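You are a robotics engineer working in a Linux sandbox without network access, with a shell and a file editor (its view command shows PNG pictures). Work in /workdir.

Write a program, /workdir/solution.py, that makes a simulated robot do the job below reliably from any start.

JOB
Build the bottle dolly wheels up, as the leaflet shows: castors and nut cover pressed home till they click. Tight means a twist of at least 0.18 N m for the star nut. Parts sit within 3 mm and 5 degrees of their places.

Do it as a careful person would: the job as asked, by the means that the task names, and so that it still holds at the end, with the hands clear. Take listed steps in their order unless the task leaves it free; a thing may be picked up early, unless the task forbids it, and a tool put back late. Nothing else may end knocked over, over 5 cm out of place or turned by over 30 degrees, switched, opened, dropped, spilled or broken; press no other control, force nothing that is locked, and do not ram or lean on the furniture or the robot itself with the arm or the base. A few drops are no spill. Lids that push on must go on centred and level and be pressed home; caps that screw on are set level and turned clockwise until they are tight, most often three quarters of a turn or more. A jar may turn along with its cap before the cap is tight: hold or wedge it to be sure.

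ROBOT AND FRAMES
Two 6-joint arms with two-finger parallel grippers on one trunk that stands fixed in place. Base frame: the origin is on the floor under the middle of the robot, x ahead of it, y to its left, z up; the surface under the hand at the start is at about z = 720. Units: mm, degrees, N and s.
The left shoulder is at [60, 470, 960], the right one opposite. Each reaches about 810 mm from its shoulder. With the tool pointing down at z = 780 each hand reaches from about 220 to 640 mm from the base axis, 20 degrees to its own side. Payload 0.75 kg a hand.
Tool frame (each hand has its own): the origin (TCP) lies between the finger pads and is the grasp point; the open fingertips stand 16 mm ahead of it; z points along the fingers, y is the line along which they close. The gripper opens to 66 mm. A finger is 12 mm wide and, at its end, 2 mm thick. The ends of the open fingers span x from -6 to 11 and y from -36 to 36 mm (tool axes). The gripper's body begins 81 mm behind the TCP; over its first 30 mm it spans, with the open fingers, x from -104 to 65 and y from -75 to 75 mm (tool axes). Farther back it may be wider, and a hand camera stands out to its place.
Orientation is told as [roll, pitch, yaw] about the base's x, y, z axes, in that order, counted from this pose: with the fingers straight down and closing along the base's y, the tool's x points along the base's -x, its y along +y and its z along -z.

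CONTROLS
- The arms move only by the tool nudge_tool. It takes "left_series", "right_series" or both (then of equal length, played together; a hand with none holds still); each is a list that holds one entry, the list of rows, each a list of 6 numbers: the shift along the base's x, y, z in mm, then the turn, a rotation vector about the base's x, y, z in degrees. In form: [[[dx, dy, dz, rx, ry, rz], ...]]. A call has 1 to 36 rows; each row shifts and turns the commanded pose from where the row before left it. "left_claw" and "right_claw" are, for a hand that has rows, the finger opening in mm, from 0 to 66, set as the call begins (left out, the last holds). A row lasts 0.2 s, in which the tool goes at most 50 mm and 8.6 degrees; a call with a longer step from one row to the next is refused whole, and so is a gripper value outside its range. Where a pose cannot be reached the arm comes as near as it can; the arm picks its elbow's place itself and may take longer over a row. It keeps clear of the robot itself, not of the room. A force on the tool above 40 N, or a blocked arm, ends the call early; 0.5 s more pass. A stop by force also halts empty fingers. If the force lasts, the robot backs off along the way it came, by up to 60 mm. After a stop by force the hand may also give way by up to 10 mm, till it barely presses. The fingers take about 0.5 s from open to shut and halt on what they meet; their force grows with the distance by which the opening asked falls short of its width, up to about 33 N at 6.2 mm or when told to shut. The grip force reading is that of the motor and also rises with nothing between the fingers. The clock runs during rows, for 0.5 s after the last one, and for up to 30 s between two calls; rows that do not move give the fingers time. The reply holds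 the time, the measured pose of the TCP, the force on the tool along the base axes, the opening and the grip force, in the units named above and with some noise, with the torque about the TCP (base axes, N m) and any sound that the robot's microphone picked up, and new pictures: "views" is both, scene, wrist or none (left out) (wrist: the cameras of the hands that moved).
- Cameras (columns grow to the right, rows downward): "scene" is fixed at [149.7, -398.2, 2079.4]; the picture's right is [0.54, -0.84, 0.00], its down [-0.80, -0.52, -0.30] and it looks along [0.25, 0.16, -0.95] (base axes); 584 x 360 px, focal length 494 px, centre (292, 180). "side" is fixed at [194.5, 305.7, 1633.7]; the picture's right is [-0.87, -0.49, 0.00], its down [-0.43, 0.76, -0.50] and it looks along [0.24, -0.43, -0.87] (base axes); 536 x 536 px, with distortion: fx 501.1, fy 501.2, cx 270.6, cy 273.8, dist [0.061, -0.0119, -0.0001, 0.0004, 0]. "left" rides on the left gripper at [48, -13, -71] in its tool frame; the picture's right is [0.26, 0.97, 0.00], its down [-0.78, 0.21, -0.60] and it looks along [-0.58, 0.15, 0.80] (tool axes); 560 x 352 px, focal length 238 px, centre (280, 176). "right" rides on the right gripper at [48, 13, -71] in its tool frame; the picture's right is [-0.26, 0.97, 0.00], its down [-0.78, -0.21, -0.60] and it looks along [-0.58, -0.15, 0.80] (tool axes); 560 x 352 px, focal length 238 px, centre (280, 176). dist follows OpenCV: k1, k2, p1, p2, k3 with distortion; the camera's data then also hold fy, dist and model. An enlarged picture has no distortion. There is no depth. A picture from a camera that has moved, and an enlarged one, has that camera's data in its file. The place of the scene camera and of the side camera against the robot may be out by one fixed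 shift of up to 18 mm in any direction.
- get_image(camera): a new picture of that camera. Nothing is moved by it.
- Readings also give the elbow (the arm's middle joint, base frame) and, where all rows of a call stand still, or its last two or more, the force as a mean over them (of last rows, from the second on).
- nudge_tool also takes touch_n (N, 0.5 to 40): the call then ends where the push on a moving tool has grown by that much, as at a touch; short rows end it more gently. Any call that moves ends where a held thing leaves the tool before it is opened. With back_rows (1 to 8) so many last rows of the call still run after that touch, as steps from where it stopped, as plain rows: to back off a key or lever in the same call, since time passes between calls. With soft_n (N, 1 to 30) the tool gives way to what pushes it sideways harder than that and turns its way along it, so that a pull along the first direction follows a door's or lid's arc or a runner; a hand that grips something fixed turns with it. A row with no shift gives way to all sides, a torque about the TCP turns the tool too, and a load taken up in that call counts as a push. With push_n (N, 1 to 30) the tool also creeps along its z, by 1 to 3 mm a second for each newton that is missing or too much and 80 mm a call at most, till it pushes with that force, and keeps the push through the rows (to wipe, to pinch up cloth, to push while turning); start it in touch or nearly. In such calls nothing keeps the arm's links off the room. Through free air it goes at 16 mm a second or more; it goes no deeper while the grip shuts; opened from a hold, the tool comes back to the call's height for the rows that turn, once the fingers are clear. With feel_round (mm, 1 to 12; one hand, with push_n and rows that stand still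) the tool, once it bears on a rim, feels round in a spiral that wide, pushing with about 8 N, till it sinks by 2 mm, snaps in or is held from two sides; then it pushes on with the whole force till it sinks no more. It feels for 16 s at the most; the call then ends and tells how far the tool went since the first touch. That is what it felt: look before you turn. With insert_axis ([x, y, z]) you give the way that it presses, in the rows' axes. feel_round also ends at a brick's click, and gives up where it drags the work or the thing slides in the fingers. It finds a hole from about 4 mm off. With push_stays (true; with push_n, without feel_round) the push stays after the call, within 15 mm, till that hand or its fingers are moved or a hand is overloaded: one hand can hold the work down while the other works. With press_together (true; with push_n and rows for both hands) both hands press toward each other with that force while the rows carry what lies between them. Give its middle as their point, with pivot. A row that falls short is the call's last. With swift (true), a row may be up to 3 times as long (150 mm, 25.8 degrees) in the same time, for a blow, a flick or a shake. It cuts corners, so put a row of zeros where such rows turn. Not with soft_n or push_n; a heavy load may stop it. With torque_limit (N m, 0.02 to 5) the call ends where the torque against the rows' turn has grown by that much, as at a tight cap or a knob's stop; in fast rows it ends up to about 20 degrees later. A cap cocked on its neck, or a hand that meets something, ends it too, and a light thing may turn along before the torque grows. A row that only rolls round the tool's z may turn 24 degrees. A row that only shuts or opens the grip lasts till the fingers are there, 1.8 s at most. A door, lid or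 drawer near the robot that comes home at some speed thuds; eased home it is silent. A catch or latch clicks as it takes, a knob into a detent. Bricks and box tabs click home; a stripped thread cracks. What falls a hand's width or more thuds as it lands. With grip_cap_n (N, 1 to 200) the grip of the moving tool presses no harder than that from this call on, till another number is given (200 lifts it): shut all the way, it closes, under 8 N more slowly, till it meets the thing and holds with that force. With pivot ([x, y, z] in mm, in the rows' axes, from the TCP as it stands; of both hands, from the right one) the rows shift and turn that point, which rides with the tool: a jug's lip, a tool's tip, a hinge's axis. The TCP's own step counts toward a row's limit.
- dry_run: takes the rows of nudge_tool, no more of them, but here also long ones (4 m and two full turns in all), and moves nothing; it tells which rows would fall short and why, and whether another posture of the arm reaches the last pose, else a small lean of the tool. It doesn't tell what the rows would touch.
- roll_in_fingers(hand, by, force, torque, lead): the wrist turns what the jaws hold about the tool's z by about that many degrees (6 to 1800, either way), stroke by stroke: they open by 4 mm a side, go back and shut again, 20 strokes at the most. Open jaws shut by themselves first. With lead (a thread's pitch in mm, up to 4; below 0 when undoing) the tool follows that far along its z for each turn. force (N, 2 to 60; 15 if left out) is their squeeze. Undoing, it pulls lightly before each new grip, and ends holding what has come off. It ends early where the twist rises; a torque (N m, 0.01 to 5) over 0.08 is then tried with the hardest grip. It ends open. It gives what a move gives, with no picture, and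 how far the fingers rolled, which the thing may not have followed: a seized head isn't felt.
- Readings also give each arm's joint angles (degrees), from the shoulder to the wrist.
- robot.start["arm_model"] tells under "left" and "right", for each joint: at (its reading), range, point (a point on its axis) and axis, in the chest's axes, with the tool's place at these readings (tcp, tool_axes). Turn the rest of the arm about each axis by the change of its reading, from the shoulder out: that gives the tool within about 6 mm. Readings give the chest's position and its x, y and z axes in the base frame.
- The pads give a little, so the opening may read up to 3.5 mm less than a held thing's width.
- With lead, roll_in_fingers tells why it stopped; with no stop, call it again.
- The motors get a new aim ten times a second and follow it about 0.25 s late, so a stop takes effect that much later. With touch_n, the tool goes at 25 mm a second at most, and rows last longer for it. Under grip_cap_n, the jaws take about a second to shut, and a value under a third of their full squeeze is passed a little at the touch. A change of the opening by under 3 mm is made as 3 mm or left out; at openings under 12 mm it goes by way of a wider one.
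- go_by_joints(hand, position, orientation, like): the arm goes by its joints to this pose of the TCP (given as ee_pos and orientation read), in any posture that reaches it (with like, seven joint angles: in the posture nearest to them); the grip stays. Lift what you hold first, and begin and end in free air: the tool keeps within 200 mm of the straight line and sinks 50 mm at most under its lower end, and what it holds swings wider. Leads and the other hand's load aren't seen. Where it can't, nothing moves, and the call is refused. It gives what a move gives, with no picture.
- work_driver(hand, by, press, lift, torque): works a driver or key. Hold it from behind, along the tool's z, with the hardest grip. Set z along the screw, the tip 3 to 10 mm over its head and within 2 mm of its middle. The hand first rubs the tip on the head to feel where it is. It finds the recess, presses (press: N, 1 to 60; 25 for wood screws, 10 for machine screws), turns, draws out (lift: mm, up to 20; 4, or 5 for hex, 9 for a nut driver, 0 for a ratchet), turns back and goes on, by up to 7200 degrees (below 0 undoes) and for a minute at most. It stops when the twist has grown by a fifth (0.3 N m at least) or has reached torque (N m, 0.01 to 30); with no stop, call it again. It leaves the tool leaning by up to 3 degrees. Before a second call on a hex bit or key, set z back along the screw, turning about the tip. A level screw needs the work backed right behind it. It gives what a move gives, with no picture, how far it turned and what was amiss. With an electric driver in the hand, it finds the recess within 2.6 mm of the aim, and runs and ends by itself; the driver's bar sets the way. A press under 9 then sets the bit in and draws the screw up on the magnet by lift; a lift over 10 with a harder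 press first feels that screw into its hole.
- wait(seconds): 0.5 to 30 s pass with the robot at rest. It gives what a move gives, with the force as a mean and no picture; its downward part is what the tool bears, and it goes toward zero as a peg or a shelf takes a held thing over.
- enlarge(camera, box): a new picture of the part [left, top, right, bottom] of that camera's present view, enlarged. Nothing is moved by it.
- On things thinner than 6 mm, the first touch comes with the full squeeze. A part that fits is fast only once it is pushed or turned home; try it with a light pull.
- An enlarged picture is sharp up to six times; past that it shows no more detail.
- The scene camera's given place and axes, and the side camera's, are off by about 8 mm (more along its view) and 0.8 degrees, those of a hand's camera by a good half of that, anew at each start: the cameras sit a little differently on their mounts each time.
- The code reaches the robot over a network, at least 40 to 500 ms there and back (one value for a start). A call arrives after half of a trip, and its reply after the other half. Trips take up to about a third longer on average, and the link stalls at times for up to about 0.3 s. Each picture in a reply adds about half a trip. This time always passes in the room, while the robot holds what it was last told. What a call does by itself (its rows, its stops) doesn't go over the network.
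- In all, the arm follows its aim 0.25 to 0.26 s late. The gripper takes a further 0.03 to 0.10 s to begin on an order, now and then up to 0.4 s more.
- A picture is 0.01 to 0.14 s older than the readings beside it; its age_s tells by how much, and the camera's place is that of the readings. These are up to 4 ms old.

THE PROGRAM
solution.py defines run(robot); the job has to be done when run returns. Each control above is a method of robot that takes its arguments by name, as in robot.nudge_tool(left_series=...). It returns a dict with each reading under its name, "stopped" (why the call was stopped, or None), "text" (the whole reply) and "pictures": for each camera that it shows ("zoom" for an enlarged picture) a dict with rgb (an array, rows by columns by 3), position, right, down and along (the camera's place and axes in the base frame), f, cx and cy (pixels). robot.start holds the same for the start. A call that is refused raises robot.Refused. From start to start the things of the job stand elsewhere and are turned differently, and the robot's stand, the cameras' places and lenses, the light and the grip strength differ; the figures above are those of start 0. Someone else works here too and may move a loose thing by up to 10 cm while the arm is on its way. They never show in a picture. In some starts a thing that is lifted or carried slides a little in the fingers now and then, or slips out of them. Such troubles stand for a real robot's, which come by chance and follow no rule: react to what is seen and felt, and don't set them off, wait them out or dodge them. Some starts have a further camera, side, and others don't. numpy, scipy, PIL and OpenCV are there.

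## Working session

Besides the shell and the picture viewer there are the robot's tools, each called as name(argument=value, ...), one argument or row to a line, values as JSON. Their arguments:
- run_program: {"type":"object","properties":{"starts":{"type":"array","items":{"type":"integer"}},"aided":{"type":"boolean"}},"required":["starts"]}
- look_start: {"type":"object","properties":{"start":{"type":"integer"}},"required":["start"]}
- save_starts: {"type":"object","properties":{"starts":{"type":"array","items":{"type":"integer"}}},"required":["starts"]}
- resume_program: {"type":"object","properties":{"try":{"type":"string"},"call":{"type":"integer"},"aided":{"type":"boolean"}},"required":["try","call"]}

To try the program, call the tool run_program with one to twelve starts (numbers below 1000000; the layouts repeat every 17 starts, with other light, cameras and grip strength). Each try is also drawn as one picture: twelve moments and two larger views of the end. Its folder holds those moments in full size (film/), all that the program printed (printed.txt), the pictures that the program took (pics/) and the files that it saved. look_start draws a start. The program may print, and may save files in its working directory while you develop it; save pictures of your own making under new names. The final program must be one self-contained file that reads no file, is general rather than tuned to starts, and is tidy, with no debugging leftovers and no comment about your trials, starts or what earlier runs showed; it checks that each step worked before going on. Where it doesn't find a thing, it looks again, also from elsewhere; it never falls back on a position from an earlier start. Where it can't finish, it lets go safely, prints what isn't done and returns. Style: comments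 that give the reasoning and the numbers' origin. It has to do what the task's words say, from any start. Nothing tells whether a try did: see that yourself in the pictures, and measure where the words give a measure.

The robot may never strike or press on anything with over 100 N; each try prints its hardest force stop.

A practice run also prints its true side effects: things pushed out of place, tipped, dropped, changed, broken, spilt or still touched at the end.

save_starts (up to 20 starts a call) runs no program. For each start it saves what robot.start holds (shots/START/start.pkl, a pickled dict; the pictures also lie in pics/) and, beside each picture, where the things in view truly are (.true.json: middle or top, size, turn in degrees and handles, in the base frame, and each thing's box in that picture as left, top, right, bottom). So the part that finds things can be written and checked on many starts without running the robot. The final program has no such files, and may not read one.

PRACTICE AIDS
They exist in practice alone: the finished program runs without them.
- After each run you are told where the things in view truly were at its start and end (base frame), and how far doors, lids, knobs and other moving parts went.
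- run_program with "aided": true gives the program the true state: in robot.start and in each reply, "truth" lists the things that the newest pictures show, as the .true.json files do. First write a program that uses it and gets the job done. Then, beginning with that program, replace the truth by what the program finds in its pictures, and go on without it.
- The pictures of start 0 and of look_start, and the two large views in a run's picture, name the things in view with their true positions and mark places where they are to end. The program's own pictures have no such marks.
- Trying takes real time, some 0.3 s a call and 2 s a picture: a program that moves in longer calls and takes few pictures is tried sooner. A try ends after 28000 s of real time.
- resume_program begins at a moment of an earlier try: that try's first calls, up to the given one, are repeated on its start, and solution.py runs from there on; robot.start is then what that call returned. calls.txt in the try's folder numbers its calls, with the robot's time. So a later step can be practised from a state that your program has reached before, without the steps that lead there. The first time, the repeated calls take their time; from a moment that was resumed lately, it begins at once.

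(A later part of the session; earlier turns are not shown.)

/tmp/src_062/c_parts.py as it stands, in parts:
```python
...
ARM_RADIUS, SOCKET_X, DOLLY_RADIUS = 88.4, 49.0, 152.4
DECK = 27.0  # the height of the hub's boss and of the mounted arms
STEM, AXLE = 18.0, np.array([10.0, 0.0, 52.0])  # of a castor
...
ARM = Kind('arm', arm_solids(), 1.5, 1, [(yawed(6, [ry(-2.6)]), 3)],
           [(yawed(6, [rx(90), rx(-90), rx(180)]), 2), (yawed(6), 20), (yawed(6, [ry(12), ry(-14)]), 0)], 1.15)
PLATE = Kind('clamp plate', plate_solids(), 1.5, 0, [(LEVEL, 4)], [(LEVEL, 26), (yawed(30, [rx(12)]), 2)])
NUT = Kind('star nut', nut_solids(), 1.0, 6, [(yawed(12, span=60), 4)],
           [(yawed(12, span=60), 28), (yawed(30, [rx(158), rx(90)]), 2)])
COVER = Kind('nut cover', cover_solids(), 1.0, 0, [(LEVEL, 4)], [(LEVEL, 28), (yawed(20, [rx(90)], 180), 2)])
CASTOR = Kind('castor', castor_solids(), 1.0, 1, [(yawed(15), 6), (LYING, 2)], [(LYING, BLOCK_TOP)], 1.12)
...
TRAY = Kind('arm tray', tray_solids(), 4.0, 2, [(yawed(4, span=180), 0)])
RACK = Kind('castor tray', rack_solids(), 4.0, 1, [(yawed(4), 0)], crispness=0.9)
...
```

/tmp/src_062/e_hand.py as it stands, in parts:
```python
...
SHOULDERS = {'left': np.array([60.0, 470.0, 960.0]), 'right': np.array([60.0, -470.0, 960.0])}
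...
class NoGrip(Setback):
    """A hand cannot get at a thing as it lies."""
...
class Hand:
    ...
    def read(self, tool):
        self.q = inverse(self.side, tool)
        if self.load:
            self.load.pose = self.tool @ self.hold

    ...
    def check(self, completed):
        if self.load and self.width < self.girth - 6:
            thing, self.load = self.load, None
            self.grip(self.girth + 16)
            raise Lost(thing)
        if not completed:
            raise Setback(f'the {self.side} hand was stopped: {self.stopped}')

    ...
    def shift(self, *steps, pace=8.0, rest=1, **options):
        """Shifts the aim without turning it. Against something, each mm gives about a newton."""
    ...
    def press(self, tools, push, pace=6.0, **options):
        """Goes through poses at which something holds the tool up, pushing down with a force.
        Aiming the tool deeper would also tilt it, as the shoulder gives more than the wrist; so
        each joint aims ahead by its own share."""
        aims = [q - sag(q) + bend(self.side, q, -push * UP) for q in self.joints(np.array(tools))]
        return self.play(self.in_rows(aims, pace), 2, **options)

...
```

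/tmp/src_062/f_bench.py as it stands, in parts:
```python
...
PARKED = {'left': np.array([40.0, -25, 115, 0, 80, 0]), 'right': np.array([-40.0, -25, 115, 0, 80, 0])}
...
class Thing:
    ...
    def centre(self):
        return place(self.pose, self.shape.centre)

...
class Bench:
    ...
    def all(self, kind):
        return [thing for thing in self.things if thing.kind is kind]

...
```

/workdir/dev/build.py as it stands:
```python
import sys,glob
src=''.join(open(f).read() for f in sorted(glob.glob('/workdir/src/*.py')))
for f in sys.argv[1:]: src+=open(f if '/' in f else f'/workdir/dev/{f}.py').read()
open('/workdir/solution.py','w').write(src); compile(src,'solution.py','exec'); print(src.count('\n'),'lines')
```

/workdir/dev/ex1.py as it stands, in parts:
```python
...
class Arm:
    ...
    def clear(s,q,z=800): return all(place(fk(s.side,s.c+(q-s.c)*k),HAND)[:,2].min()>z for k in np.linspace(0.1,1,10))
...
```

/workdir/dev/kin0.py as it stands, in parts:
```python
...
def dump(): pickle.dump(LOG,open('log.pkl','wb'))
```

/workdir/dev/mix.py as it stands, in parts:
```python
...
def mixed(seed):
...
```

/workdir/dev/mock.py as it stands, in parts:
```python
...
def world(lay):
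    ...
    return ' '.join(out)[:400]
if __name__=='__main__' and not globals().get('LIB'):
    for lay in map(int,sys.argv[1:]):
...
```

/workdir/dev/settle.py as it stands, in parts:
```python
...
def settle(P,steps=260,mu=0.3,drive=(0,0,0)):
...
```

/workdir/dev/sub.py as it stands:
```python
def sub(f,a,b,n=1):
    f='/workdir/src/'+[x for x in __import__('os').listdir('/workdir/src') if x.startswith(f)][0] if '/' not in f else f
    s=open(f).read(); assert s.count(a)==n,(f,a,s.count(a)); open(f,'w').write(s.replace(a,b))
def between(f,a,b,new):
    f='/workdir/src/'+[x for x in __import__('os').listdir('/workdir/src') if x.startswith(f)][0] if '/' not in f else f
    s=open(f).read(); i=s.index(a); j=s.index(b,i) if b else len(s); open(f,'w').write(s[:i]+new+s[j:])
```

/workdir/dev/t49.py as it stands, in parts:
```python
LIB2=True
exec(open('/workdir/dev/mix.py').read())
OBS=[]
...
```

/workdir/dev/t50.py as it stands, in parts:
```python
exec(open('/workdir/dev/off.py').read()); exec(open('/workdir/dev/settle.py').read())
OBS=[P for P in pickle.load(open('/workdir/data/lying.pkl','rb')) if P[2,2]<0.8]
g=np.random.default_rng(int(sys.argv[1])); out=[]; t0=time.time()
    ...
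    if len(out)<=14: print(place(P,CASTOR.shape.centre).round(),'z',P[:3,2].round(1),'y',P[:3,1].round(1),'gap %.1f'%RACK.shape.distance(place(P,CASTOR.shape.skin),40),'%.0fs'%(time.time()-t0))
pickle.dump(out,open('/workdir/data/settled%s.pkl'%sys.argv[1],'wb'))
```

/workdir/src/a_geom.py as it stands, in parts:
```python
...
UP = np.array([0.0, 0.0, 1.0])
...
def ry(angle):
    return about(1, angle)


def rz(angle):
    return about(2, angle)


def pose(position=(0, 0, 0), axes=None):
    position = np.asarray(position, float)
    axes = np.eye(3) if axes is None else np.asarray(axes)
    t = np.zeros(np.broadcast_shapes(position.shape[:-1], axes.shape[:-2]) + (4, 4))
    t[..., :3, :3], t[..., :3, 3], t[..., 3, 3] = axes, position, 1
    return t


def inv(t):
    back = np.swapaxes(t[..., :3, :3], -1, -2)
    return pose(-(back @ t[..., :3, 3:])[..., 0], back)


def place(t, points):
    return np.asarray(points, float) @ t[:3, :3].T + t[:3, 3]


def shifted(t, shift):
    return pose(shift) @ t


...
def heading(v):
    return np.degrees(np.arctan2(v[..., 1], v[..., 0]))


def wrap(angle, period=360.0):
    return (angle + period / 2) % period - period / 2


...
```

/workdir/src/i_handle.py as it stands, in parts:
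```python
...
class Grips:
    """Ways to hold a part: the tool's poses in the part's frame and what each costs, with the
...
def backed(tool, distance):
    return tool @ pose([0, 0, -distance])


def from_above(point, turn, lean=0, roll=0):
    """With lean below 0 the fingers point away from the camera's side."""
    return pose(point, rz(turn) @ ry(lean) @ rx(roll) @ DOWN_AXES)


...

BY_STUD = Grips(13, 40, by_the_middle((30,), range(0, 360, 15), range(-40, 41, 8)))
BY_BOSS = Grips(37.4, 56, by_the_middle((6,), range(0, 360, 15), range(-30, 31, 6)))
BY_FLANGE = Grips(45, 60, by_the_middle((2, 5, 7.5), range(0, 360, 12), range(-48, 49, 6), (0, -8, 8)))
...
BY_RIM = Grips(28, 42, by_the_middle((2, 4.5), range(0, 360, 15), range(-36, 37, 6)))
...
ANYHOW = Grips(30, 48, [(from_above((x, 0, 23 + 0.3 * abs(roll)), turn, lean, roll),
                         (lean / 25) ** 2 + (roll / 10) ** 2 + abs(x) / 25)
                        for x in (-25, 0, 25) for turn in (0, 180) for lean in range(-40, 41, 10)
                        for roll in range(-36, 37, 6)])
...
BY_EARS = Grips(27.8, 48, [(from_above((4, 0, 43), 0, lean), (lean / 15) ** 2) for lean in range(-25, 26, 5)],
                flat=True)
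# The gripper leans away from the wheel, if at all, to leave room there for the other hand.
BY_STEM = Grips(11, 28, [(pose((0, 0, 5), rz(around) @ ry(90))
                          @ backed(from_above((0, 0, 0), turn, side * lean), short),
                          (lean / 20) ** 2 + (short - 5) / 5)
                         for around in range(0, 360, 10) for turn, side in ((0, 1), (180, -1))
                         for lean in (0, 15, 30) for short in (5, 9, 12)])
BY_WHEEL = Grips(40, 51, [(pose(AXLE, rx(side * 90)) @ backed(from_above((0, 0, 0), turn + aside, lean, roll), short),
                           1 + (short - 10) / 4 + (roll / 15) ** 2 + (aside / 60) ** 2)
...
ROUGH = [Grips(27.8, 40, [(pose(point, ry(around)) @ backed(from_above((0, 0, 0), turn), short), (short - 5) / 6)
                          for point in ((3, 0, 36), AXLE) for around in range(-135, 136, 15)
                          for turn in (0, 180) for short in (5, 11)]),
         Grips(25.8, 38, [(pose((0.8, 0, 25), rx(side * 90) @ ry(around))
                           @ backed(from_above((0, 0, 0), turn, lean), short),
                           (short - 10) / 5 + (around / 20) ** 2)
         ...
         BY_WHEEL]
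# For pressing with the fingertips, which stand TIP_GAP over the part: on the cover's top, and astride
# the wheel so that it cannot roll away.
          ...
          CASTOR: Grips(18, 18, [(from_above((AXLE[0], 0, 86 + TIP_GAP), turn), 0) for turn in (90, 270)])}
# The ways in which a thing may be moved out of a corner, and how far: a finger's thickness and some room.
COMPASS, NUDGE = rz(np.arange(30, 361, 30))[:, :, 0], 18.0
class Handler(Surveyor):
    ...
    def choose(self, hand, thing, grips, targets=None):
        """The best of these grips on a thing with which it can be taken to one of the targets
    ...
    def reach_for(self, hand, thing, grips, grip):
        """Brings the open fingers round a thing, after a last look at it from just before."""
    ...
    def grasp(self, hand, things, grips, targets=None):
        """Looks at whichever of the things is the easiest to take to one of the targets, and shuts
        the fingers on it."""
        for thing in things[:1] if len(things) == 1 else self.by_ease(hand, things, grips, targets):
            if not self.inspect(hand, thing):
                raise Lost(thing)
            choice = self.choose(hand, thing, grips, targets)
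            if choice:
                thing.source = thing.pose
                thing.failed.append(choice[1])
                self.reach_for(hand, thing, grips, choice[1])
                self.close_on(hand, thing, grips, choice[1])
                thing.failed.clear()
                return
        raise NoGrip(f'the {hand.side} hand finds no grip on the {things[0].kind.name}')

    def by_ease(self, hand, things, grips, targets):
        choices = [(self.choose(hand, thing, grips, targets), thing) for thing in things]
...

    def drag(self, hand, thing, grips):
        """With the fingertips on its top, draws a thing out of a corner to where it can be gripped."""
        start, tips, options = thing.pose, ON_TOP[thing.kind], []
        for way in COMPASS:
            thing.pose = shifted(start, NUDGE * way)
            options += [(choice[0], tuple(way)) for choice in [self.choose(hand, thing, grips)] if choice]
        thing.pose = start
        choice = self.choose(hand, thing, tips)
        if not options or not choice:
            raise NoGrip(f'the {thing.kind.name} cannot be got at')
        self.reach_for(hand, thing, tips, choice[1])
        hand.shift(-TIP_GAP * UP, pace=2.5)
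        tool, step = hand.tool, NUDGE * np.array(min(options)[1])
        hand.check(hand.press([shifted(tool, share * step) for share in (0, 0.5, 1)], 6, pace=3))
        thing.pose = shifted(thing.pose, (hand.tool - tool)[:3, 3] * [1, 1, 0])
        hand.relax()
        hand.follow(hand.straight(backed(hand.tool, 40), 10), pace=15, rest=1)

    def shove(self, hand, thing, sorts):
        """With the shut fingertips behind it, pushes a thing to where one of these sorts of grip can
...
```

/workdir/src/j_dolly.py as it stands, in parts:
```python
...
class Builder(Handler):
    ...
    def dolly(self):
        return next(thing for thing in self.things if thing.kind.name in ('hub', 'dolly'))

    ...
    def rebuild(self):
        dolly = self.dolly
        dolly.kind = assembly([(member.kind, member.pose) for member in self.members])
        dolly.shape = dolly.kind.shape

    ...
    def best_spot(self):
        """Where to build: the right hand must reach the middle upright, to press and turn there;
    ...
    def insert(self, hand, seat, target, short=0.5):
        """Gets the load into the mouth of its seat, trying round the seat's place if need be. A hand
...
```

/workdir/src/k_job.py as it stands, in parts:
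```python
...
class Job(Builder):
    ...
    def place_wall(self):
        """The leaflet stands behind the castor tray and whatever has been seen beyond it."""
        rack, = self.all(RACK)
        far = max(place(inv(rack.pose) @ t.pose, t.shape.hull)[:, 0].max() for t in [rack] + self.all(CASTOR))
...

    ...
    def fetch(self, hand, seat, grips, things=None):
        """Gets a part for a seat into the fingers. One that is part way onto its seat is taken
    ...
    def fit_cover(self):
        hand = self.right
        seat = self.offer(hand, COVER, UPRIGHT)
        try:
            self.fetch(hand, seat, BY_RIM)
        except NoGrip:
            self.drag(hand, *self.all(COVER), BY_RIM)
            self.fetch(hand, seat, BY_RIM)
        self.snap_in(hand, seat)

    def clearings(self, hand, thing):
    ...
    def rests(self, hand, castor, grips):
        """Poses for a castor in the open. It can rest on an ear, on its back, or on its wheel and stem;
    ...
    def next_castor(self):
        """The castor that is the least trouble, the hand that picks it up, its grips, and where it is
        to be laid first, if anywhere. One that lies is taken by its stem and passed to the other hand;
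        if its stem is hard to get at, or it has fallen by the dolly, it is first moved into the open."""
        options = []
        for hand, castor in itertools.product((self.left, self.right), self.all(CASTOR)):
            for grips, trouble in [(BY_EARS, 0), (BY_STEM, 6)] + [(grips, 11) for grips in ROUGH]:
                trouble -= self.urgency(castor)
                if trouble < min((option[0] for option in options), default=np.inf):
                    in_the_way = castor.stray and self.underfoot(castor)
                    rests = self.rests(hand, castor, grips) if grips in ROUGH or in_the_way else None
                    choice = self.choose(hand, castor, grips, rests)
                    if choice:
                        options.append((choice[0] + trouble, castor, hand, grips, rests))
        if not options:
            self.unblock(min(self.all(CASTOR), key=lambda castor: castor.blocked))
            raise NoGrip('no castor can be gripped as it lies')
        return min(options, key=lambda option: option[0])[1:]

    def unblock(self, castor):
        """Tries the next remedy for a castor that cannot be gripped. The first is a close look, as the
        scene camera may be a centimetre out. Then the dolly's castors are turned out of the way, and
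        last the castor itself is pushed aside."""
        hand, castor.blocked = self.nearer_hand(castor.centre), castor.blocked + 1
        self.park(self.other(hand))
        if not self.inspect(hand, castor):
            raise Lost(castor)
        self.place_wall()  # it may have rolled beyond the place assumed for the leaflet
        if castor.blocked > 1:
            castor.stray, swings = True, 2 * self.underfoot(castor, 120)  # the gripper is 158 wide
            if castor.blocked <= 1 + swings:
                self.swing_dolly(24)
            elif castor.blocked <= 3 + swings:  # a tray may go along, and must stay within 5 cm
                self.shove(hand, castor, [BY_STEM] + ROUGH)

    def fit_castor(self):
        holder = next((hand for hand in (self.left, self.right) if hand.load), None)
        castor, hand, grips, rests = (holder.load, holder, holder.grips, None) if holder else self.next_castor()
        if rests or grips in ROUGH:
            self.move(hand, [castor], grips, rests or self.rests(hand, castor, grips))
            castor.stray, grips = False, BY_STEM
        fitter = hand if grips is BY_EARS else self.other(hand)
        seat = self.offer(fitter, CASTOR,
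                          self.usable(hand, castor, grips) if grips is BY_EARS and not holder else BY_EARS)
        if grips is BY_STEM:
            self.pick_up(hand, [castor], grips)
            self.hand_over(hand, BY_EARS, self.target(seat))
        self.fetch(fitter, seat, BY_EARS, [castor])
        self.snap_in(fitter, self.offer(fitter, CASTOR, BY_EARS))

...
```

```bash
cd /workdir && cat > dev/t51.py <<'E'
LIB2=True
exec(open('/workdir/dev/mix.py').read())
def bare(w):
    b,m=world(w); b.left.q=PARKED['left']; b.right.q=PARKED['right']
    b.dolly.pose=pose(b.best_spot(),b.dolly.pose[:3,:3])
    b.things=[t for t in b.things if t.kind not in(CASTOR,PLATE,NUT,COVER,ARM)]
    b.members+=[Thing(ARM,s.at) for s in b.seats[:5]]; b.rebuild()
    R=b.all(RACK)[0]; R.pose=R.at_rest
    return b
def put(b,P):
    b.things=[t for t in b.things if t.kind is not CASTOR]; c=Thing(CASTOR,b.all(RACK)[0].pose@P); b.things.append(c); b.wall=None; b.place_wall(); return c
if not globals().get('LIB3'):
  W=[bare(w) for w in range(17)]; k=sys.argv[1]; bad=[]
  for i,P in enumerate(pickle.load(open('/workdir/data/settled%s.pkl'%k,'rb'))):
    w=(i*7)%17; b=W[w]; c=put(b,P); ok=False
    for g in [BY_EARS,BY_STEM]+ROUGH:
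        ok=ok or b.choose(b.right,c,g,b.rests(b.right,c,g) if g in ROUGH else None)
    if not ok:
        wall=b.wall; b.wall=None; nw=any(b.choose(b.right,c,g) for g in [BY_STEM]+ROUGH); b.wall=wall; nt=any(b.choose(b.right,c,g) for g in ROUGH)
        rk=b.all(RACK)[0]; b.things.remove(rk); nr=any(b.choose(b.right,c,g) for g in [BY_STEM]+ROUGH); b.things.append(rk)
        bad.append((w,P)); print(k,i,'L',w,place(P,CASTOR.shape.centre).round().astype(int),'z',P[:3,2].round(1),'y',P[:3,1].round(1),'reach',round(np.linalg.norm((c.centre-SHOULDERS['right'])[:2])),'nowall'*nw,'norack'*nr,'notarget'*nt,flush=True)
  pickle.dump(bad,open('/workdir/data/bad%s.pkl'%k,'wb'))
E
export OMP_NUM_THREADS=1 OPENBLAS_NUM_THREADS=1; time (echo 1 2 | xargs -n1 -P2 python3 dev/t51.py 2>&1 | sort -n | cut -c1-150)
```

```text
1 107 L 1 [176 -21  20] z [ 0.1  1.  -0.1] y [ 1.  -0.1  0.1] reach 481 nowall norack 
1 12 L 16 [176  43  16] z [ 0.1 -1.   0. ] y [0.5 0.1 0.9] reach 631  norack 
2 29 L 16 [152 127  20] z [ 0.1  1.  -0.2] y [0.6 0.1 0.8] reach 633  norack 
2 53 L 14 [154 -39  25] z [0.  0.9 0.5] y [-1.  0.  0.] reach 573 nowall norack 
2 79 L 9 [186  -9  14] z [ 0.1 -0.9  0.5] y [1.  0.2 0.1] reach 618  norack 
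real	0m27.125s
user	0m51.984s
sys	0m0.548s
```

```bash
cd /workdir && cat > dev/t52.py <<'E'
exec(open('/workdir/dev/off.py').read()); exec(open('/workdir/dev/settle.py').read())
# hard cases: thrown against rims and block
g=np.random.default_rng(int(sys.argv[1])); out=[]
while len(out)<300:
    u=g.random()
    if u<0.35: c,dr=[g.uniform(170,195),g.uniform(-110,110)],(-1,0,0)
    elif u<0.55: c,dr=[g.uniform(140,160),g.uniform(-100,100)],(0,0,0)
    elif u<0.8: s=g.choice([-1,1]); c,dr=[g.uniform(-100,160),s*g.uniform(110,140)],(0,-s,0)
    else: c,dr=[g.uniform(-30,-8),g.uniform(-90,90)],(1,0,0)
    axes=rz(g.uniform(0,360))@ry(g.uniform(70,110))@rz(g.uniform(0,360))
    out.append(settle(pose(np.r_[c,20]-axes@CASTOR.shape.centre,axes),drive=np.multiply(dr,0.4*g.random())))
pickle.dump(out,open('/workdir/data/settled%s.pkl'%sys.argv[1],'wb'))
E
export OMP_NUM_THREADS=1 OPENBLAS_NUM_THREADS=1; time (echo 3 4 | xargs -n1 -P2 python3 dev/t52.py; echo 3 4 | xargs -n1 -P2 python3 dev/t51.py 2>&1 | sort -n | cut -c1-150)
```

```text
3 122 L 4 [154 -16  23] z [-0.4 -0.8  0.5] y [ 0.9 -0.4  0.1] reach 502  norack 
3 145 L 12 [148 -48  30] z [ 0.   1.  -0.1] y [1. 0. 0.] reach 399 nowall norack 
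3 209 L 1 [152 -13  23] z [-0.3 -0.8  0.5] y [ 1.  -0.2  0.2] reach 458 nowall norack 
3 24 L 15 [152  39  25] z [-0.1  0.9  0.5] y [-0.8  0.2 -0.5] reach 543  norack 
3 270 L 3 [-6 -3 18] z [-0.1 -0.9  0.5] y [ 1.  -0.1  0. ] reach 355  norack 
3 272 L 0 [ 176 -101   14] z [-0.3  0.8  0.5] y [-0.9 -0.3  0. ] reach 628  norack 
3 47 L 6 [171 -46  15] z [ 0.1 -0.9  0.5] y [ 0.9 -0.1 -0.4] reach 461 nowall norack 
3 65 L 13 [170   8  15] z [-0.2 -0.9  0.5] y [ 0.9 -0.   0.4] reach 516 nowall norack 
3 74 L 8 [148  25  25] z [0.3 0.9 0.2] y [-0.8  0.1  0.5] reach 513 nowall norack 
3 81 L 6 [151 -73  24] z [-0.2 -0.9  0.5] y [ 1.  -0.1  0.1] reach 438 nowall norack 
3 94 L 12 [190  -5  14] z [-0.1 -0.9  0.5] y [ 1.  -0.2 -0.2] reach 446 nowall norack 
4 121 L 14 [155 128  16] z [0.2 0.9 0.3] y [-1.   0.2 -0. ] reach 641 nowall norack 
4 144 L 5 [177  29  15] z [-0.6 -0.6  0.5] y [ 0.8 -0.5  0.4] reach 539 nowall norack 
4 170 L 0 [179  21  15] z [ 0.2 -1.   0.1] y [0.4 0.1 0.9] reach 637  norack 
4 183 L 6 [172  62  14] z [-0.1  0.9  0.5] y [-0.9 -0.2  0.2] reach 491 nowall norack 
4 189 L 14 [176  48  14] z [ 0.2 -0.9  0.5] y [1.  0.2 0. ] reach 624  norack 
4 203 L 10 [152 -64  28] z [ 0.5 -0.9 -0.1] y [-0.8 -0.4 -0.5] reach 546  norack 
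4 240 L 14 [185 -15  14] z [ 0.  -0.9  0.5] y [ 1.   0.1 -0. ] reach 609  norack 
real	2m48.644s
user	5m31.796s
sys	0m0.987s
```

```bash
cd /workdir && cat > dev/t53.py <<'E'
LIB3=True
exec(open('/workdir/dev/t51.py').read())
W=[bare(w) for w in range(17)]
bad=sum([pickle.load(open('/workdir/data/bad%s.pkl'%k,'rb')) for k in '1234'],[])
OBS=pickle.load(open('/workdir/data/lying.pkl','rb'))
for w in (0,5,9,10,11,14,16):
    for P in OBS:
        c=place(P,CASTOR.shape.centre)
        if np.linalg.norm(c[:2]-[146,78])<3 or w in(0,14,16) and np.linalg.norm(c[:2]-[133,115])<3: bad.append((w,P))
def ears(opening,shorts,rolls,points=((3,0,36),AXLE)):
    return Grips(27.8,opening,[(pose(point,ry(around))@backed(from_above((0,0,0),turn,0,roll),short),(short-5)/6+(roll/12)**2) for point in points for around in range(-135,136,15) for turn in(0,180) for short in shorts for roll in rolls])
SETS={'deep+roll12':ears(40,(5,11),(-12,0,12)),'16':ears(40,(5,11,16),(0,)),'16r12':ears(40,(5,11,16),(-12,0,12)),'16r24':ears(40,(5,11,16),(-24,-12,0,12,24)),'20r24':ears(40,(5,11,16,20),(-24,-12,0,12,24)),
 'stem':Grips(11,22,[(pose((0,0,5),rz(around)@ry(90))@backed(from_above((0,0,0),turn,side*lean),short),(lean/20)**2+(short-5)/5) for around in range(0,360,10) for turn,side in((0,1),(180,-1)) for lean in(-15,0,15,30,45) for short in(9,13)])}
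if __name__=='__main__' and not globals().get('LIB4'):
  print(list(SETS)); tot=np.zeros(len(SETS))
  for w,P in bad:
    b=W[w]; c=put(b,P); r=[b.choose(b.right,c,g) for g in SETS.values()]; tot+=[bool(x) for x in r]
    print(w,place(P,CASTOR.shape.centre).round().astype(int),'y',P[:3,1].round(1),round(np.linalg.norm((c.centre-SHOULDERS['right'])[:2])),[x and round(float(x[0]),1) for x in r],flush=True)
  print(len(bad),tot)
E
export OMP_NUM_THREADS=1 OPENBLAS_NUM_THREADS=1; time python3 dev/t53.py 2>&1 | cut -c1-150
```

```text
['deep+roll12', '16', '16r12', '16r24', '20r24', 'stem']
16 [176  43  16] y [0.5 0.1 0.9] 631 [None, None, None, None, None, 3.8]
1 [176 -21  20] y [ 1.  -0.1  0.1] 481 [3.9, None, 3.2, 3.2, 3.2, 2.4]
16 [152 127  20] y [0.6 0.1 0.8] 633 [None, None, 4.0, 4.0, 4.0, 3.7]
14 [154 -39  25] y [-1.  0.  0.] 573 [None, None, 3.5, 3.5, 3.5, None]
9 [186  -9  14] y [1.  0.2 0.1] 618 [1.4, None, 1.4, 1.4, 1.4, None]
15 [152  39  25] y [-0.8  0.2 -0.5] 543 [None, None, None, 6.2, 3.9, None]
6 [171 -46  15] y [ 0.9 -0.1 -0.4] 461 [None, None, None, 6.5, 6.5, None]
13 [170   8  15] y [ 0.9 -0.   0.4] 516 [3.3, 5.2, 3.1, 3.1, 3.1, None]
8 [148  25  25] y [-0.8  0.1  0.5] 513 [None, None, None, None, 10.1, None]
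6 [151 -73  24] y [ 1.  -0.1  0.1] 438 [None, 2.1, 2.1, 2.1, 2.1, None]
12 [190  -5  14] y [ 1.  -0.2 -0.2] 446 [2.0, None, 2.0, 2.0, 2.0, None]
4 [154 -16  23] y [ 0.9 -0.4  0.1] 502 [None, 2.2, 2.2, 2.2, 2.2, None]
12 [148 -48  30] y [1. 0. 0.] 399 [None, None, 5.5, 5.5, 3.8, None]
1 [152 -13  23] y [ 1.  -0.2  0.2] 458 [None, 3.7, 3.7, 3.7, 2.7, None]
3 [-6 -3 18] y [ 1.  -0.1  0. ] 355 [None, None, 4.6, 4.6, 2.7, None]
0 [ 176 -101   14] y [-0.9 -0.3  0. ] 628 [3.8, None, 3.3, 3.3, 3.3, None]
14 [155 128  16] y [-1.   0.2 -0. ] 641 [1.5, None, 1.5, 1.5, 1.5, None]
5 [177  29  15] y [ 0.8 -0.5  0.4] 539 [3.8, 2.9, 2.9, 2.9, 2.9, None]
0 [179  21  15] y [0.4 0.1 0.9] 637 [None, None, None, None, None, None]
6 [172  62  14] y [-0.9 -0.2  0.2] 491 [2.7, None, 2.7, 2.7, 2.7, None]
14 [176  48  14] y [1.  0.2 0. ] 624 [2.6, None, 2.6, 2.6, 2.6, None]
10 [152 -64  28] y [-0.8 -0.4 -0.5] 546 [None, None, 4.6, 4.6, 3.9, None]
14 [185 -15  14] y [ 1.   0.1 -0. ] 609 [1.3, None, 1.3, 1.3, 1.3, None]
0 [133 115  17] y [0.  0.2 1. ] 612 [None, None, None, None, None, 4.6]
0 [146  78  24] y [0.9 0.  0.5] 615 [None, None, None, 9.0, 3.8, None]
5 [146  78  24] y [0.9 0.  0.5] 537 [None, None, None, 6.5, 3.8, None]
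9 [146  78  24] y [0.9 0.  0.5] 605 [None, None, None, 6.8, 3.8, None]
10 [146  78  24] y [0.9 0.  0.5] 550 [None, None, None, 6.5, 3.8, 3.8]
11 [146  78  24] y [0.9 0.  0.5] 595 [None, None, None, 6.5, 3.8, None]
14 [133 115  17] y [0.  0.2 1. ] 615 [None, None, None, None, None, 4.6]
14 [146  78  24] y [0.9 0.  0.5] 609 [None, None, None, 7.0, 3.8, None]
16 [133 115  17] y [0.  0.2 1. ] 611 [None, None, None, None, None, 4.6]
16 [146  78  24] y [0.9 0.  0.5] 612 [None, None, None, 7.6, 3.8, None]
33 [10.  5. 18. 27. 28.  7.]
real	0m26.:00s
user	0m26.623s
sys	0m0.316s
```

```bash
cd /workdir && cat > dev/t54.py <<'E'
LIB3=True
exec(open('/workdir/dev/t51.py').read())
# where can nut, cover, plate, arm be gripped near the robot?
b=bare(12); R=b.all(RACK)[0]; b.things.append(Thing(CASTOR,pose([600,-300,730]))); 
def grid(kind,grips,at,z):
    print(kind.name,at)
    for ry_ in (-450,-420,-390,-360,-330,-300):
        row=[]
        for rx_ in (285,292,299,306,313,320,330,345,400,520):
            R.pose=pose([rx_,ry_,720]); b.wall=None; b.things[-1].pose=R.pose@pose([100,0,6]); b.place_wall(); b.dolly.pose=pose([370,ry_+320,720])
            t=Thing(kind,R.pose@pose([*at,z])); b.things.insert(0,t)
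            T=[b.dolly.pose@pose([0,0,42],rz(a)) for a in range(0,360,30)]
            r=b.choose(b.right,t,grips,T); b.things.remove(t); row.append('%5.1f'%r[0] if r else '    -')
        print(ry_,*row,flush=True)
if sys.argv[1]=='a':
  grid(NUT,BY_FLANGE,(-110,-61),4); grid(NUT,BY_FLANGE,(-128,-58),4); grid(NUT,BY_FLANGE,(-129,-77),4)
else:
  grid(PLATE,BY_BOSS,(-99,38),4); grid(COVER,BY_RIM,(-40,-86),4); grid(COVER,BY_RIM,(-6,-60),4)
E
export OMP_NUM_THREADS=1 OPENBLAS_NUM_THREADS=1; python3 dev/t54.py a > /tmp/a.txt 2>&1 & python3 dev/t54.py b > /tmp/b.txt 2>&1; wait; cat /tmp/a.txt /tmp/b.txt
```

```text
star nut (-110, -61)
-450     -  11.4   8.9   8.0   7.0   6.2   5.1   3.9   2.6   1.8
-420     -  11.4   8.9   8.0   7.1   6.3   5.2   4.0   2.6   1.8
-390     -  11.4   8.9   8.0   7.1   6.3   5.2   4.0   2.6   1.8
-360  19.9  11.4   8.9   8.0   7.1   6.3   5.2   3.9   2.6   1.7
-330  19.4  11.4   8.9   8.0   7.0   6.2   5.1   3.7   2.5   1.8
-300  19.0  11.4   8.8   8.0   7.0   6.2   5.0   3.6   2.3   1.8
star nut (-128, -58)
-450     -     -     -     -  10.5   8.7   7.0   6.2   2.8   1.8
-420     -     -     -     -  10.5   8.7   7.1   6.2   2.9   1.8
-390     -     -     -     -  10.5   8.7   7.1   6.2   2.9   1.8
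-360     -     -     -  17.6  10.5   8.7   7.1   6.2   2.8   1.8
-330     -     -     -  17.1  10.5   8.7   7.0   6.2   2.7   1.8
-300     -     -     -  16.7  10.6   8.6   7.0   6.2   2.6   1.9
star nut (-129, -77)
-450     -     -     -     -  14.6  12.7   9.7   8.2     -     -
-420     -     -     -     -  14.6  12.7   9.7   8.3   7.4     -
-390     -     -     -     -  14.7  12.7   9.8   8.3   7.0     -
-360     -     -     -  20.0  14.7  12.5   9.7   8.3   6.9     -
-330     -     -     -  19.4  14.6  12.1   9.7   8.3   6.7     -
-300     -     -     -  19.0  14.6  11.9   9.6   8.2     -     -
clamp plate (-99, 38)
-450     -     -   5.6   5.5   5.4   4.3   3.7   3.2   2.1   1.7
-420     -     -   5.5   5.5   5.4   4.2   3.5   2.9   2.0   1.7
-390     -     -   5.5   5.4   5.4   4.2   3.3   2.6   2.0   1.7
-360     -   4.7   3.7   3.6   3.2   3.1   2.9   2.5   2.0   1.7
-330     -   4.4   3.4   3.4   2.8   2.7   2.6   2.3   2.0   1.8
-300     -   4.4   3.3   3.3   2.6   2.3   2.3   2.2   2.0   1.8
nut cover (-40, -86)
-450  10.1   7.9   7.0   4.2   3.5   3.3   3.0   2.6   1.9   1.8
-420  10.0   7.8   7.2   4.5   3.9   3.7   3.3   2.8   1.9   1.8
-390  10.0   7.7   7.2   4.7   4.2   3.9   3.5   3.0   1.9   1.8
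-360  10.1   7.6   6.9   4.4   3.9   3.6   3.3   2.9   1.9   1.8
-330  10.4   7.6   6.8   4.0   3.5   3.3   3.0   2.7   1.9   1.8
-300  10.5   7.6   6.9   3.5   3.1   3.0   2.8   2.5   2.0   1.8
nut cover (-6, -60)
-450   3.0   2.8   2.6   2.5   2.3   2.2   2.2   2.1   1.8   1.8
-420   3.1   2.9   2.7   2.5   2.4   2.3   2.2   2.1   1.8   1.8
-390   3.1   2.9   2.7   2.5   2.4   2.2   2.2   2.1   1.8   1.8
-360   3.0   2.8   2.6   2.5   2.3   2.3   2.2   2.1   1.8   1.8
-330   2.8   2.7   2.5   2.4   2.3   2.2   2.2   2.0   1.8   1.8
-300   2.6   2.5   2.4   2.3   2.3   2.3   2.2   2.1   1.8   1.8
```

```bash
cd /workdir && cat > dev/t55.py <<'E'
LIB3=True
exec(open('/workdir/dev/t51.py').read())
b0,_=world(12); T0=b0.all(TRAY)[0].pose; rel=sorted([inv(T0)@a.pose for a in b0.all(ARM)],key=lambda P:(T0@P)[0,3]); print([ (P[:3,3].round().tolist(),round(heading(P[:3,0]))) for P in rel],heading(T0[:3,0]))
for w in range(17):
    b1,_=world(w); print(w,[a.centre[:2].round().astype(int).tolist() for a in sorted(b1.all(ARM),key=lambda a:a.centre[0])[::4]],round(heading(b1.all(ARM)[0].pose[:3,0])),end=' | ')
print()
b=bare(12); T=b.all(TRAY)[0]; b.dolly.pose=pose([400,-150,720])
for yaw in (-17,0,17):
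  for ty in (130,210,330):
    row=[]
    for tx in (305,315,325,335,345,520,535,550,565):
        T.pose=pose([tx,ty,720],rz(yaw+heading(T0[:3,0])-wrap(heading(T0[:3,0]),180))); t=Thing(ARM,T.pose@rel[0 if tx<400 else 4]); b.things.append(t)
        r=b.choose(b.left,t,ANYHOW,[T.pose@rel[k] for k in((1,2) if tx<400 else (1,0))]); b.things.remove(t); row.append('%5.1f'%r[0] if r else '    -')
    print('%4d %4d'%(yaw,ty),*row,flush=True)
E
export OMP_NUM_THREADS=1 OPENBLAS_NUM_THREADS=1; python3 dev/t55.py
```

```text
[([113.0, 3.0, 2.0], 90), ([57.0, 1.0, 2.0], -92), ([1.0, 3.0, 1.0], 90), ([-55.0, 4.0, 1.0], 90), ([-112.0, 4.0, 1.0], 90)] 164.11058246239293
0 [[421, 224], [646, 196]] -97 | 1 [[270, 285], [489, 225]] -105 | 2 [[269, 265], [492, 268]] -89 | 3 [[278, 234], [504, 252]] -86 | 4 [[307, 285], [531, 273]] -93 | 5 [[345, 169], [562, 231]] -74 | 6 [[243, 179], [460, 235]] -75 | 7 [[346, 203], [569, 243]] -80 | 8 [[326, 331], [545, 263]] -107 | 9 [[422, 231], [647, 251]] -85 | 10 [[388, 128], [608, 160]] -82 | 11 [[400, 236], [624, 233]] -91 | 12 [[227, 236], [443, 174]] 72 | 13 [[325, 233], [548, 268]] -81 | 14 [[335, 336], [559, 319]] -94 | 15 [[346, 110], [562, 161]] -77 | 16 [[388, 221], [615, 213]] -92 | 
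 -17  130     -     -   6.9   4.7   2.4     -     -     -     -
 -17  210     -     -   6.8   4.6   2.4   3.7   5.1     -     -
 -17  330     -     -   7.4   5.0   3.2   1.2   1.5   2.5   3.3
   0  130     -     -     -     -   4.2   6.4   9.1  10.1     -
   0  210     -     -     -     -   4.2   2.4   3.4   5.4   7.9
   0  330     -     -     -     -   4.2   1.0   1.3   2.0   3.0
  17  130     -     -   6.0   3.5   2.4   3.0   4.5   6.4   7.3
  17  210     -     -   5.9   3.5   2.4   1.3   1.8   3.1   4.6
  17  330     -     -   5.9   3.5   2.3   0.6   0.9   1.2   1.8
```

```bash
cd /workdir && cat > dev/t56.py <<'E'
LIB2=True
exec(open('/workdir/dev/mix.py').read())
def rep(b):
    s=b.best_spot(); d=[(cKDTree(place(t.pose,t.shape.skin)[:,:2]).query(s[:2])[0]-DOLLY_RADIUS,t.kind.name) for t in b.things if t is not b.dolly]
    return round(min(d)[0]),min(d)[1][:8],round(np.linalg.norm((s-SHOULDERS['right'])[:2])),round(np.linalg.norm((s-SHOULDERS['left'])[:2]))
if sys.argv[1]=='a':
    print([rep(world(w)[0]) for w in range(17)])
for seed in (range(1,50) if sys.argv[1]=='a' else range(50,110)):
    b,m=mixed(seed); r=rep(b)
    if r[0]<10: print(seed,b.info,r,'hub-castor',round(min(np.linalg.norm(c.centre-b.dolly.centre) for c in b.all(CASTOR))),flush=True)
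E
export OMP_NUM_THREADS=1 OPENBLAS_NUM_THREADS=1; python3 dev/t56.py a > /tmp/a.txt 2>&1 & python3 dev/t56.py b > /tmp/b.txt 2>&1; wait; cat /tmp/a.txt /tmp/b.txt
```

```text
[(48, 'castor t', 556, 712), (20, 'arm tray', 538, 588), (23, 'arm tray', 555, 571), (22, 'arm tray', 534, 593), (32, 'arm tray', 559, 567), (-9, 'castor t', 559, 652), (21, 'arm tray', 509, 625), (12, 'castor t', 533, 623), (52, 'arm tray', 558, 574), (40, 'castor t', 559, 666), (16, 'castor', 533, 734), (28, 'castor t', 559, 652), (21, 'arm tray', 490, 640), (22, 'arm tray', 530, 597), (11, 'castor t', 576, 584), (14, 'arm tray', 492, 718), (34, 'castor t', 559, 687)]
8 A12 B5 rack [ 384 -286] nut [ 264 -335] (-10, 'arm tray', 564, 627) hub-castor 189
9 A7 B14 rack [ 462 -265] nut [ 352 -328] (5, 'castor t', 582, 590) hub-castor 234
13 A15 B14 rack [ 472 -286] nut [ 364 -341] (7, 'castor t', 573, 605) hub-castor 242
14 A2 B14 rack [ 467 -265] nut [ 340 -326] (-5, 'castor', 589, 565) hub-castor 167
17 A12 B14 rack [ 460 -280] nut [ 344 -338] (7, 'castor t', 571, 595) hub-castor 240
19 A10 B7 rack [ 421 -348] nut [ 319 -412] (-8, 'castor', 543, 631) hub-castor 138
22 A13 B6 rack [ 323 -341] nut [ 213 -405] (-13, 'arm tray', 549, 583) hub-castor 147
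24 A6 B5 rack [ 396 -302] nut [ 278 -346] (-4, 'arm tray', 560, 638) hub-castor 189
35 A1 B5 rack [ 415 -276] nut [ 293 -315] (-22, 'castor t', 564, 627) hub-castor 195
48 A2 B6 rack [ 345 -339] nut [ 219 -401] (0, 'castor', 555, 612) hub-castor 158
58 A8 B5 rack [ 380 -320] nut [ 260 -367] (-5, 'castor t', 552, 667) hub-castor 185
60 A2 B5 rack [ 370 -273] nut [ 237 -318] (-40, 'castor', 572, 588) hub-castor 118
66 A16 B15 rack [ 422 -414] nut [ 303 -462] (9, 'castor t', 478, 708) hub-castor 288
67 A13 B7 rack [ 433 -334] nut [ 327 -404] (0, 'castor', 530, 620) hub-castor 177
74 A3 B15 rack [ 452 -411] nut [ 335 -458] (6, 'arm tray', 500, 723) hub-castor 263
83 A12 B5 rack [ 399 -314] nut [ 277 -357] (-2, 'castor t', 559, 659) hub-castor 192
97 A2 B11 rack [ 473 -315] nut [ 345 -371] (5, 'castor', 576, 608) hub-castor 169
103 A9 B5 rack [ 377 -281] nut [ 260 -340] (-10, 'arm tray', 571, 633) hub-castor 187
```

```bash
cd /workdir && cp -r src /tmp/src_1720 && python3 - <<'E'
exec(open('/workdir/dev/sub.py').read())
between('i','# For pressing with the fingertips, which stand TIP_GAP','# The ways in which a thing may be moved','''# The last resort for one that lies hard by a tray's rim: aslant on as little as 6 mm of the ears,
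# or on the stem's end with the fingers barely open.
SLIGHT = [Grips(27.8, 40, [(pose(point, ry(around)) @ backed(from_above((0, 0, 0), turn, 0, roll), short),
                            (short - 5) / 4 + (roll / 12) ** 2)
                           for point in ((3, 0, 36), AXLE) for around in range(-135, 136, 15) for turn in (0, 180)
                           for short in (5, 11, 16, 20) for roll in range(-24, 25, 12)]),
          by_the_stem(22, range(-15, 46, 15), (9, 13))]
TIP_GAP = 5.0


def on_top(opening, height, leans=(0,)):
    """For pressing with the fingertips, which stand TIP_GAP over a face at this height."""
    return Grips(opening, opening, [(backed(from_above((0, 0, height + TIP_GAP + abs(lean) / 10), turn, lean), 16),
                                     (lean / 20) ** 2) for turn in range(0, 360, 15) for lean in leans])


# The fingertips stand astride the nut's knob, and astride the wheel so that it cannot roll away.
ON_TOP = {ARM: on_top(14, DECK, range(-48, 49, 8)), NUT: on_top(21, 14.5, range(-48, 49, 8)), COVER: on_top(14, 10),
          CASTOR: Grips(18, 18, [(from_above((AXLE[0], 0, 86 + TIP_GAP), turn), 0) for turn in (90, 270)])}
''')
between('i','# The gripper leans away from the wheel, if at all','BY_WHEEL = Grips','''# The gripper leans away from the wheel, if at all, to leave room there for the other hand.
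BY_STEM = by_the_stem(28, (0, 15, 30), (5, 9, 12))
''')
sub('i','''BY_STUD = Grips(''','''def by_the_stem(opening, leans, shorts):
    """Grips across a castor's stem, with the tool's point short of it by so many mm."""
    return Grips(11, opening, [(pose((0, 0, 5), rz(around) @ ry(90))
                                @ backed(from_above((0, 0, 0), turn, side * lean), short),
                                (lean / 20) ** 2 + (short - 5) / 5)
                               for around in range(0, 360, 10) for turn, side in ((0, 1), (180, -1))
                               for lean in leans for short in shorts])


BY_STUD = Grips(''')
sub('i','''                thing.failed.clear()
                return
        raise NoGrip(''','''                thing.failed.clear()
                return
        if grips in (ANYHOW, BY_FLANGE, BY_RIM):  # there is no other way to take these parts
            self.drag(hand, things, grips, targets)
        raise NoGrip(''')
between('i','    def drag(self','        hand.check(hand.press([shifted(tool, share','''    def drag(self, hand, things, grips, targets):
        """With the fingertips on its top, draws one of the things to where it can be gripped: out of a
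        corner, from under the robot's deck or into reach."""
        options = []
        for thing in things:
            start, tips = thing.pose, self.choose(hand, thing, ON_TOP[thing.kind])
            for way in COMPASS if tips else ():
                thing.pose = shifted(start, NUDGE * way)
                choice = self.choose(hand, thing, grips, targets)
                options += [(choice[0], thing, tips[1], NUDGE * way)] if choice else []
            thing.pose = start
        if not options:
            raise NoGrip(f'the {things[0].kind.name} cannot be got at')
        _, thing, grip, step = min(options, key=lambda option: option[0])
        self.reach_for(hand, thing, ON_TOP[thing.kind], grip)
        hand.shift(-TIP_GAP * UP, pace=2.5)
        tool = hand.tool
''')
sub('k','''        try:
            self.fetch(hand, seat, BY_RIM)
        except NoGrip:
            self.drag(hand, *self.all(COVER), BY_RIM)
            self.fetch(hand, seat, BY_RIM)
''','''        self.fetch(hand, seat, BY_RIM)
''')
sub('k','''            for grips, trouble in [(BY_EARS, 0), (BY_STEM, 6)] + [(grips, 11) for grips in ROUGH]:
''','''            for grips, trouble in ([(BY_EARS, 0), (BY_STEM, 6)] + [(grips, 11) for grips in ROUGH]
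                                   + [(grips, 20) for grips in SLIGHT if castor.blocked]):
''')
sub('k','if grips in ROUGH or in_the_way else None','if grips in ROUGH + SLIGHT or in_the_way else None')
sub('k','if rests or grips in ROUGH:','if rests or grips in ROUGH + SLIGHT:')
sub('k','self.shove(hand, castor, [BY_STEM] + ROUGH)','self.shove(hand, castor, [BY_STEM] + ROUGH + SLIGHT)')
sub('k','''        scene camera may be a centimetre out. Then the dolly's castors are turned out of the way, and
        last the castor itself is pushed aside."""''','''        scene camera may be a centimetre out; after it slight grips will do. Then the dolly's castors are
        turned out of the way, and last the castor itself is pushed aside."""''')
E
sed -n '/^def by_the_stem/,/^class Handler/p' src/i_handle.py | tail -32; sed -n '/def drag/,/def shove/p' src/i_handle.py; python3 dev/build.py hooks; cat dev/x_res.py; sed -n 80,200p dev/hooks.py
```

```text
                          for point in ((3, 0, 36), AXLE) for around in range(-135, 136, 15)
                          for turn in (0, 180) for short in (5, 11)]),
         Grips(25.8, 38, [(pose((0.8, 0, 25), rx(side * 90) @ ry(around))
                           @ backed(from_above((0, 0, 0), turn, lean), short),
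                           (short - 10) / 5 + (around / 20) ** 2)
                          for side in (1, -1) for around in (-20, 0, 20) for turn in (90, 270)
                          for lean in range(-45, 46, 15) for short in (10, 16, 22)]),
         BY_WHEEL]
# The last resort for one that lies hard by a tray's rim: aslant on as little as 6 mm of the ears,
# or on the stem's end with the fingers barely open.
SLIGHT = [Grips(27.8, 40, [(pose(point, ry(around)) @ backed(from_above((0, 0, 0), turn, 0, roll), short),
                            (short - 5) / 4 + (roll / 12) ** 2)
                           for point in ((3, 0, 36), AXLE) for around in range(-135, 136, 15) for turn in (0, 180)
                           for short in (5, 11, 16, 20) for roll in range(-24, 25, 12)]),
          by_the_stem(22, range(-15, 46, 15), (9, 13))]
TIP_GAP = 5.0


def on_top(opening, height, leans=(0,)):
    """For pressing with the fingertips, which stand TIP_GAP over a face at this height."""
    return Grips(opening, opening, [(backed(from_above((0, 0, height + TIP_GAP + abs(lean) / 10), turn, lean), 16),
                                     (lean / 20) ** 2) for turn in range(0, 360, 15) for lean in leans])


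# The fingertips stand astride the nut's knob, and astride the wheel so that it cannot roll away.
ON_TOP = {ARM: on_top(14, DECK, range(-48, 49, 8)), NUT: on_top(21, 14.5, range(-48, 49, 8)), COVER: on_top(14, 10),
          CASTOR: Grips(18, 18, [(from_above((AXLE[0], 0, 86 + TIP_GAP), turn), 0) for turn in (90, 270)])}
# The ways in which a thing may be moved out of a corner, and how far: a finger's thickness and some room.
COMPASS, NUDGE = rz(np.arange(30, 361, 30))[:, :, 0], 18.0


class Handler(Surveyor):
    def drag(self, hand, things, grips, targets):
        """With the fingertips on its top, draws one of the things to where it can be gripped: out of a
        corner, from under the robot's deck or into reach."""
        options = []
        for thing in things:
            start, tips = thing.pose, self.choose(hand, thing, ON_TOP[thing.kind])
            for way in COMPASS if tips else ():
                thing.pose = shifted(start, NUDGE * way)
                choice = self.choose(hand, thing, grips, targets)
                options += [(choice[0], thing, tips[1], NUDGE * way)] if choice else []
            thing.pose = start
        if not options:
            raise NoGrip(f'the {things[0].kind.name} cannot be got at')
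        _, thing, grip, step = min(options, key=lambda option: option[0])
        self.reach_for(hand, thing, ON_TOP[thing.kind], grip)
        hand.shift(-TIP_GAP * UP, pace=2.5)
        tool = hand.tool
        hand.check(hand.press([shifted(tool, share * step) for share in (0, 0.5, 1)], 6, pace=3))
        thing.pose = shifted(thing.pose, (hand.tool - tool)[:3, 3] * [1, 1, 0])
        hand.relax()
        hand.follow(hand.straight(backed(hand.tool, 40), 10), pace=15, rest=1)

    def shove(self, hand, thing, sorts):
2739 lines

def _res(robot):
    b=restore(robot,'/workdir/runs/056_start165/ck_677.pkl')
    c=b.all(CASTOR)[0]; c.blocked=3
    for _ in range(3):
        try: b.unblock(c)
        except Setback: pass
        L('AFTER',c.centre)
    b.inspect(b.right,c)
    b.clear_off(b.right); b.clear_off(b.left)
def run(robot): guarded(_res,Spy(robot))
    f=fit
    got=[]
    def g(view,shape,*a,**k):
        s=f(view,shape,*a,**k); got.append((view,shape,s)); return s
    fit=g
    try: r=_tk(self,hand,seat)
    finally: fit=f
    for k,(view,shape,s) in enumerate(got):
        if s is r or k==len(got)-1 and shape is not got[0][1]: shot(view,shape,s,'t_'+_name(shape)+('%d'%len(got) if len(got)>2 and s is r else ''))
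    if hand.load and hand.load.kind is seat.kind: L('mis',self.misfit(hand.load,seat))
    return r
Builder.track=_track
def tr(robot,*names):
    for t in truth(robot):
        if any(n in t['name'] for n in names): L('TRUE',*[v for k,v in t.items() if k not in('box','size')])
_se=Builder.seated
def _seated(self,thing,seat):
    r=_se(self,thing,seat); L('SEATED',thing.kind.name,r,offset(thing.pose,self.target(seat,thing.pose),thing.shape.centre)); return r
Builder.seated=_seated
_en=Builder.enter
def _enter(self,hand,seat,target,aside):
    l=self.lift; got=[]
    def lf(*a): got.append(self.misfit(hand.load,seat)); l(*a)
    self.lift=lf
    try: r=_en(self,hand,seat,target,aside)
    finally: del self.lift
    L('ENTER',seat.kind.name,aside,r,got[0] if got else self.misfit(hand.load,seat)); return r
Builder.enter=_enter
_si=Setback.__init__
def _sinit(self,*a): _si(self,*a); L('SETBACK',*a)
Setback.__init__=_sinit
def trace(cls,*names):
    for n in names:
        def w(f,n=n):
            def g(self,*a,**k):
                L('>',n,*[x.side if isinstance(x,Hand) else x.name if isinstance(x,Kind) else x.kind.name for x in a if isinstance(x,(Hand,Thing,Seat,Kind))]); r=f(self,*a,**k)
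                if isinstance(r,(bool,np.bool_)): L('<',n,r)
                return r
            return g
        setattr(cls,n,w(getattr(cls,n)))
trace(Job,'grasp','take_aim','slide','let_go','put_down','confirm','find_again','swing_dolly','bring_nearer','hand_over','bear_on','move','drag','shove','unblock','search','withdraw')
_st=Hand.line_up
def _settle(self,tool,way,d,point=(0,0,0),*a,**k):
    r=_st(self,tool,way,d,point,*a,**k); L('lined up',offset(tool,self.tool,np.array(point,float)),'step',r); return r
Hand.line_up=_settle
_sh=Hand.shift
def _shift(self,*a,**k):
    t=self.tool; r=_sh(self,*a,**k); L('shifted',offset(self.tool,t,np.zeros(3))); return r
Hand.shift=_shift
_pe=Job.persist
def _persist(self,f,*a):
    t0=time.time(); c0=time.process_time(); n=_S['n']; _pe(self,f,*a)
    if _S['n']>n:
        name=f.__name__+' '+' '.join(x.side if isinstance(x,Hand) else x.name if isinstance(x,Kind) else str(x)[:3] for x in a)
        L('STEP',name,'%.0fs cpu %.0fs'%(time.time()-t0,time.process_time()-c0)); checkpoint(self,name)
Job.persist=_persist
def step(b,f,*a): b.persist(f,*a)
_run=run
def guarded(f,*a):
    import traceback
    try: return f(*a)
    except Exception as e:
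        L('CRASH',traceback.format_exc()); _print('CRASH',repr(e)[:200],traceback.format_exc().strip().split('\n')[-3][:150])
def run(robot): guarded(_run,Spy(robot)); L('END cpu %.0f'%time.process_time())
_wk=Job.work
def _work(self):
    import traceback
    try: return _wk(self)
    except Setback: raise
    except Exception: L('CRASH',traceback.format_exc()); raise
Job.work=_work
```

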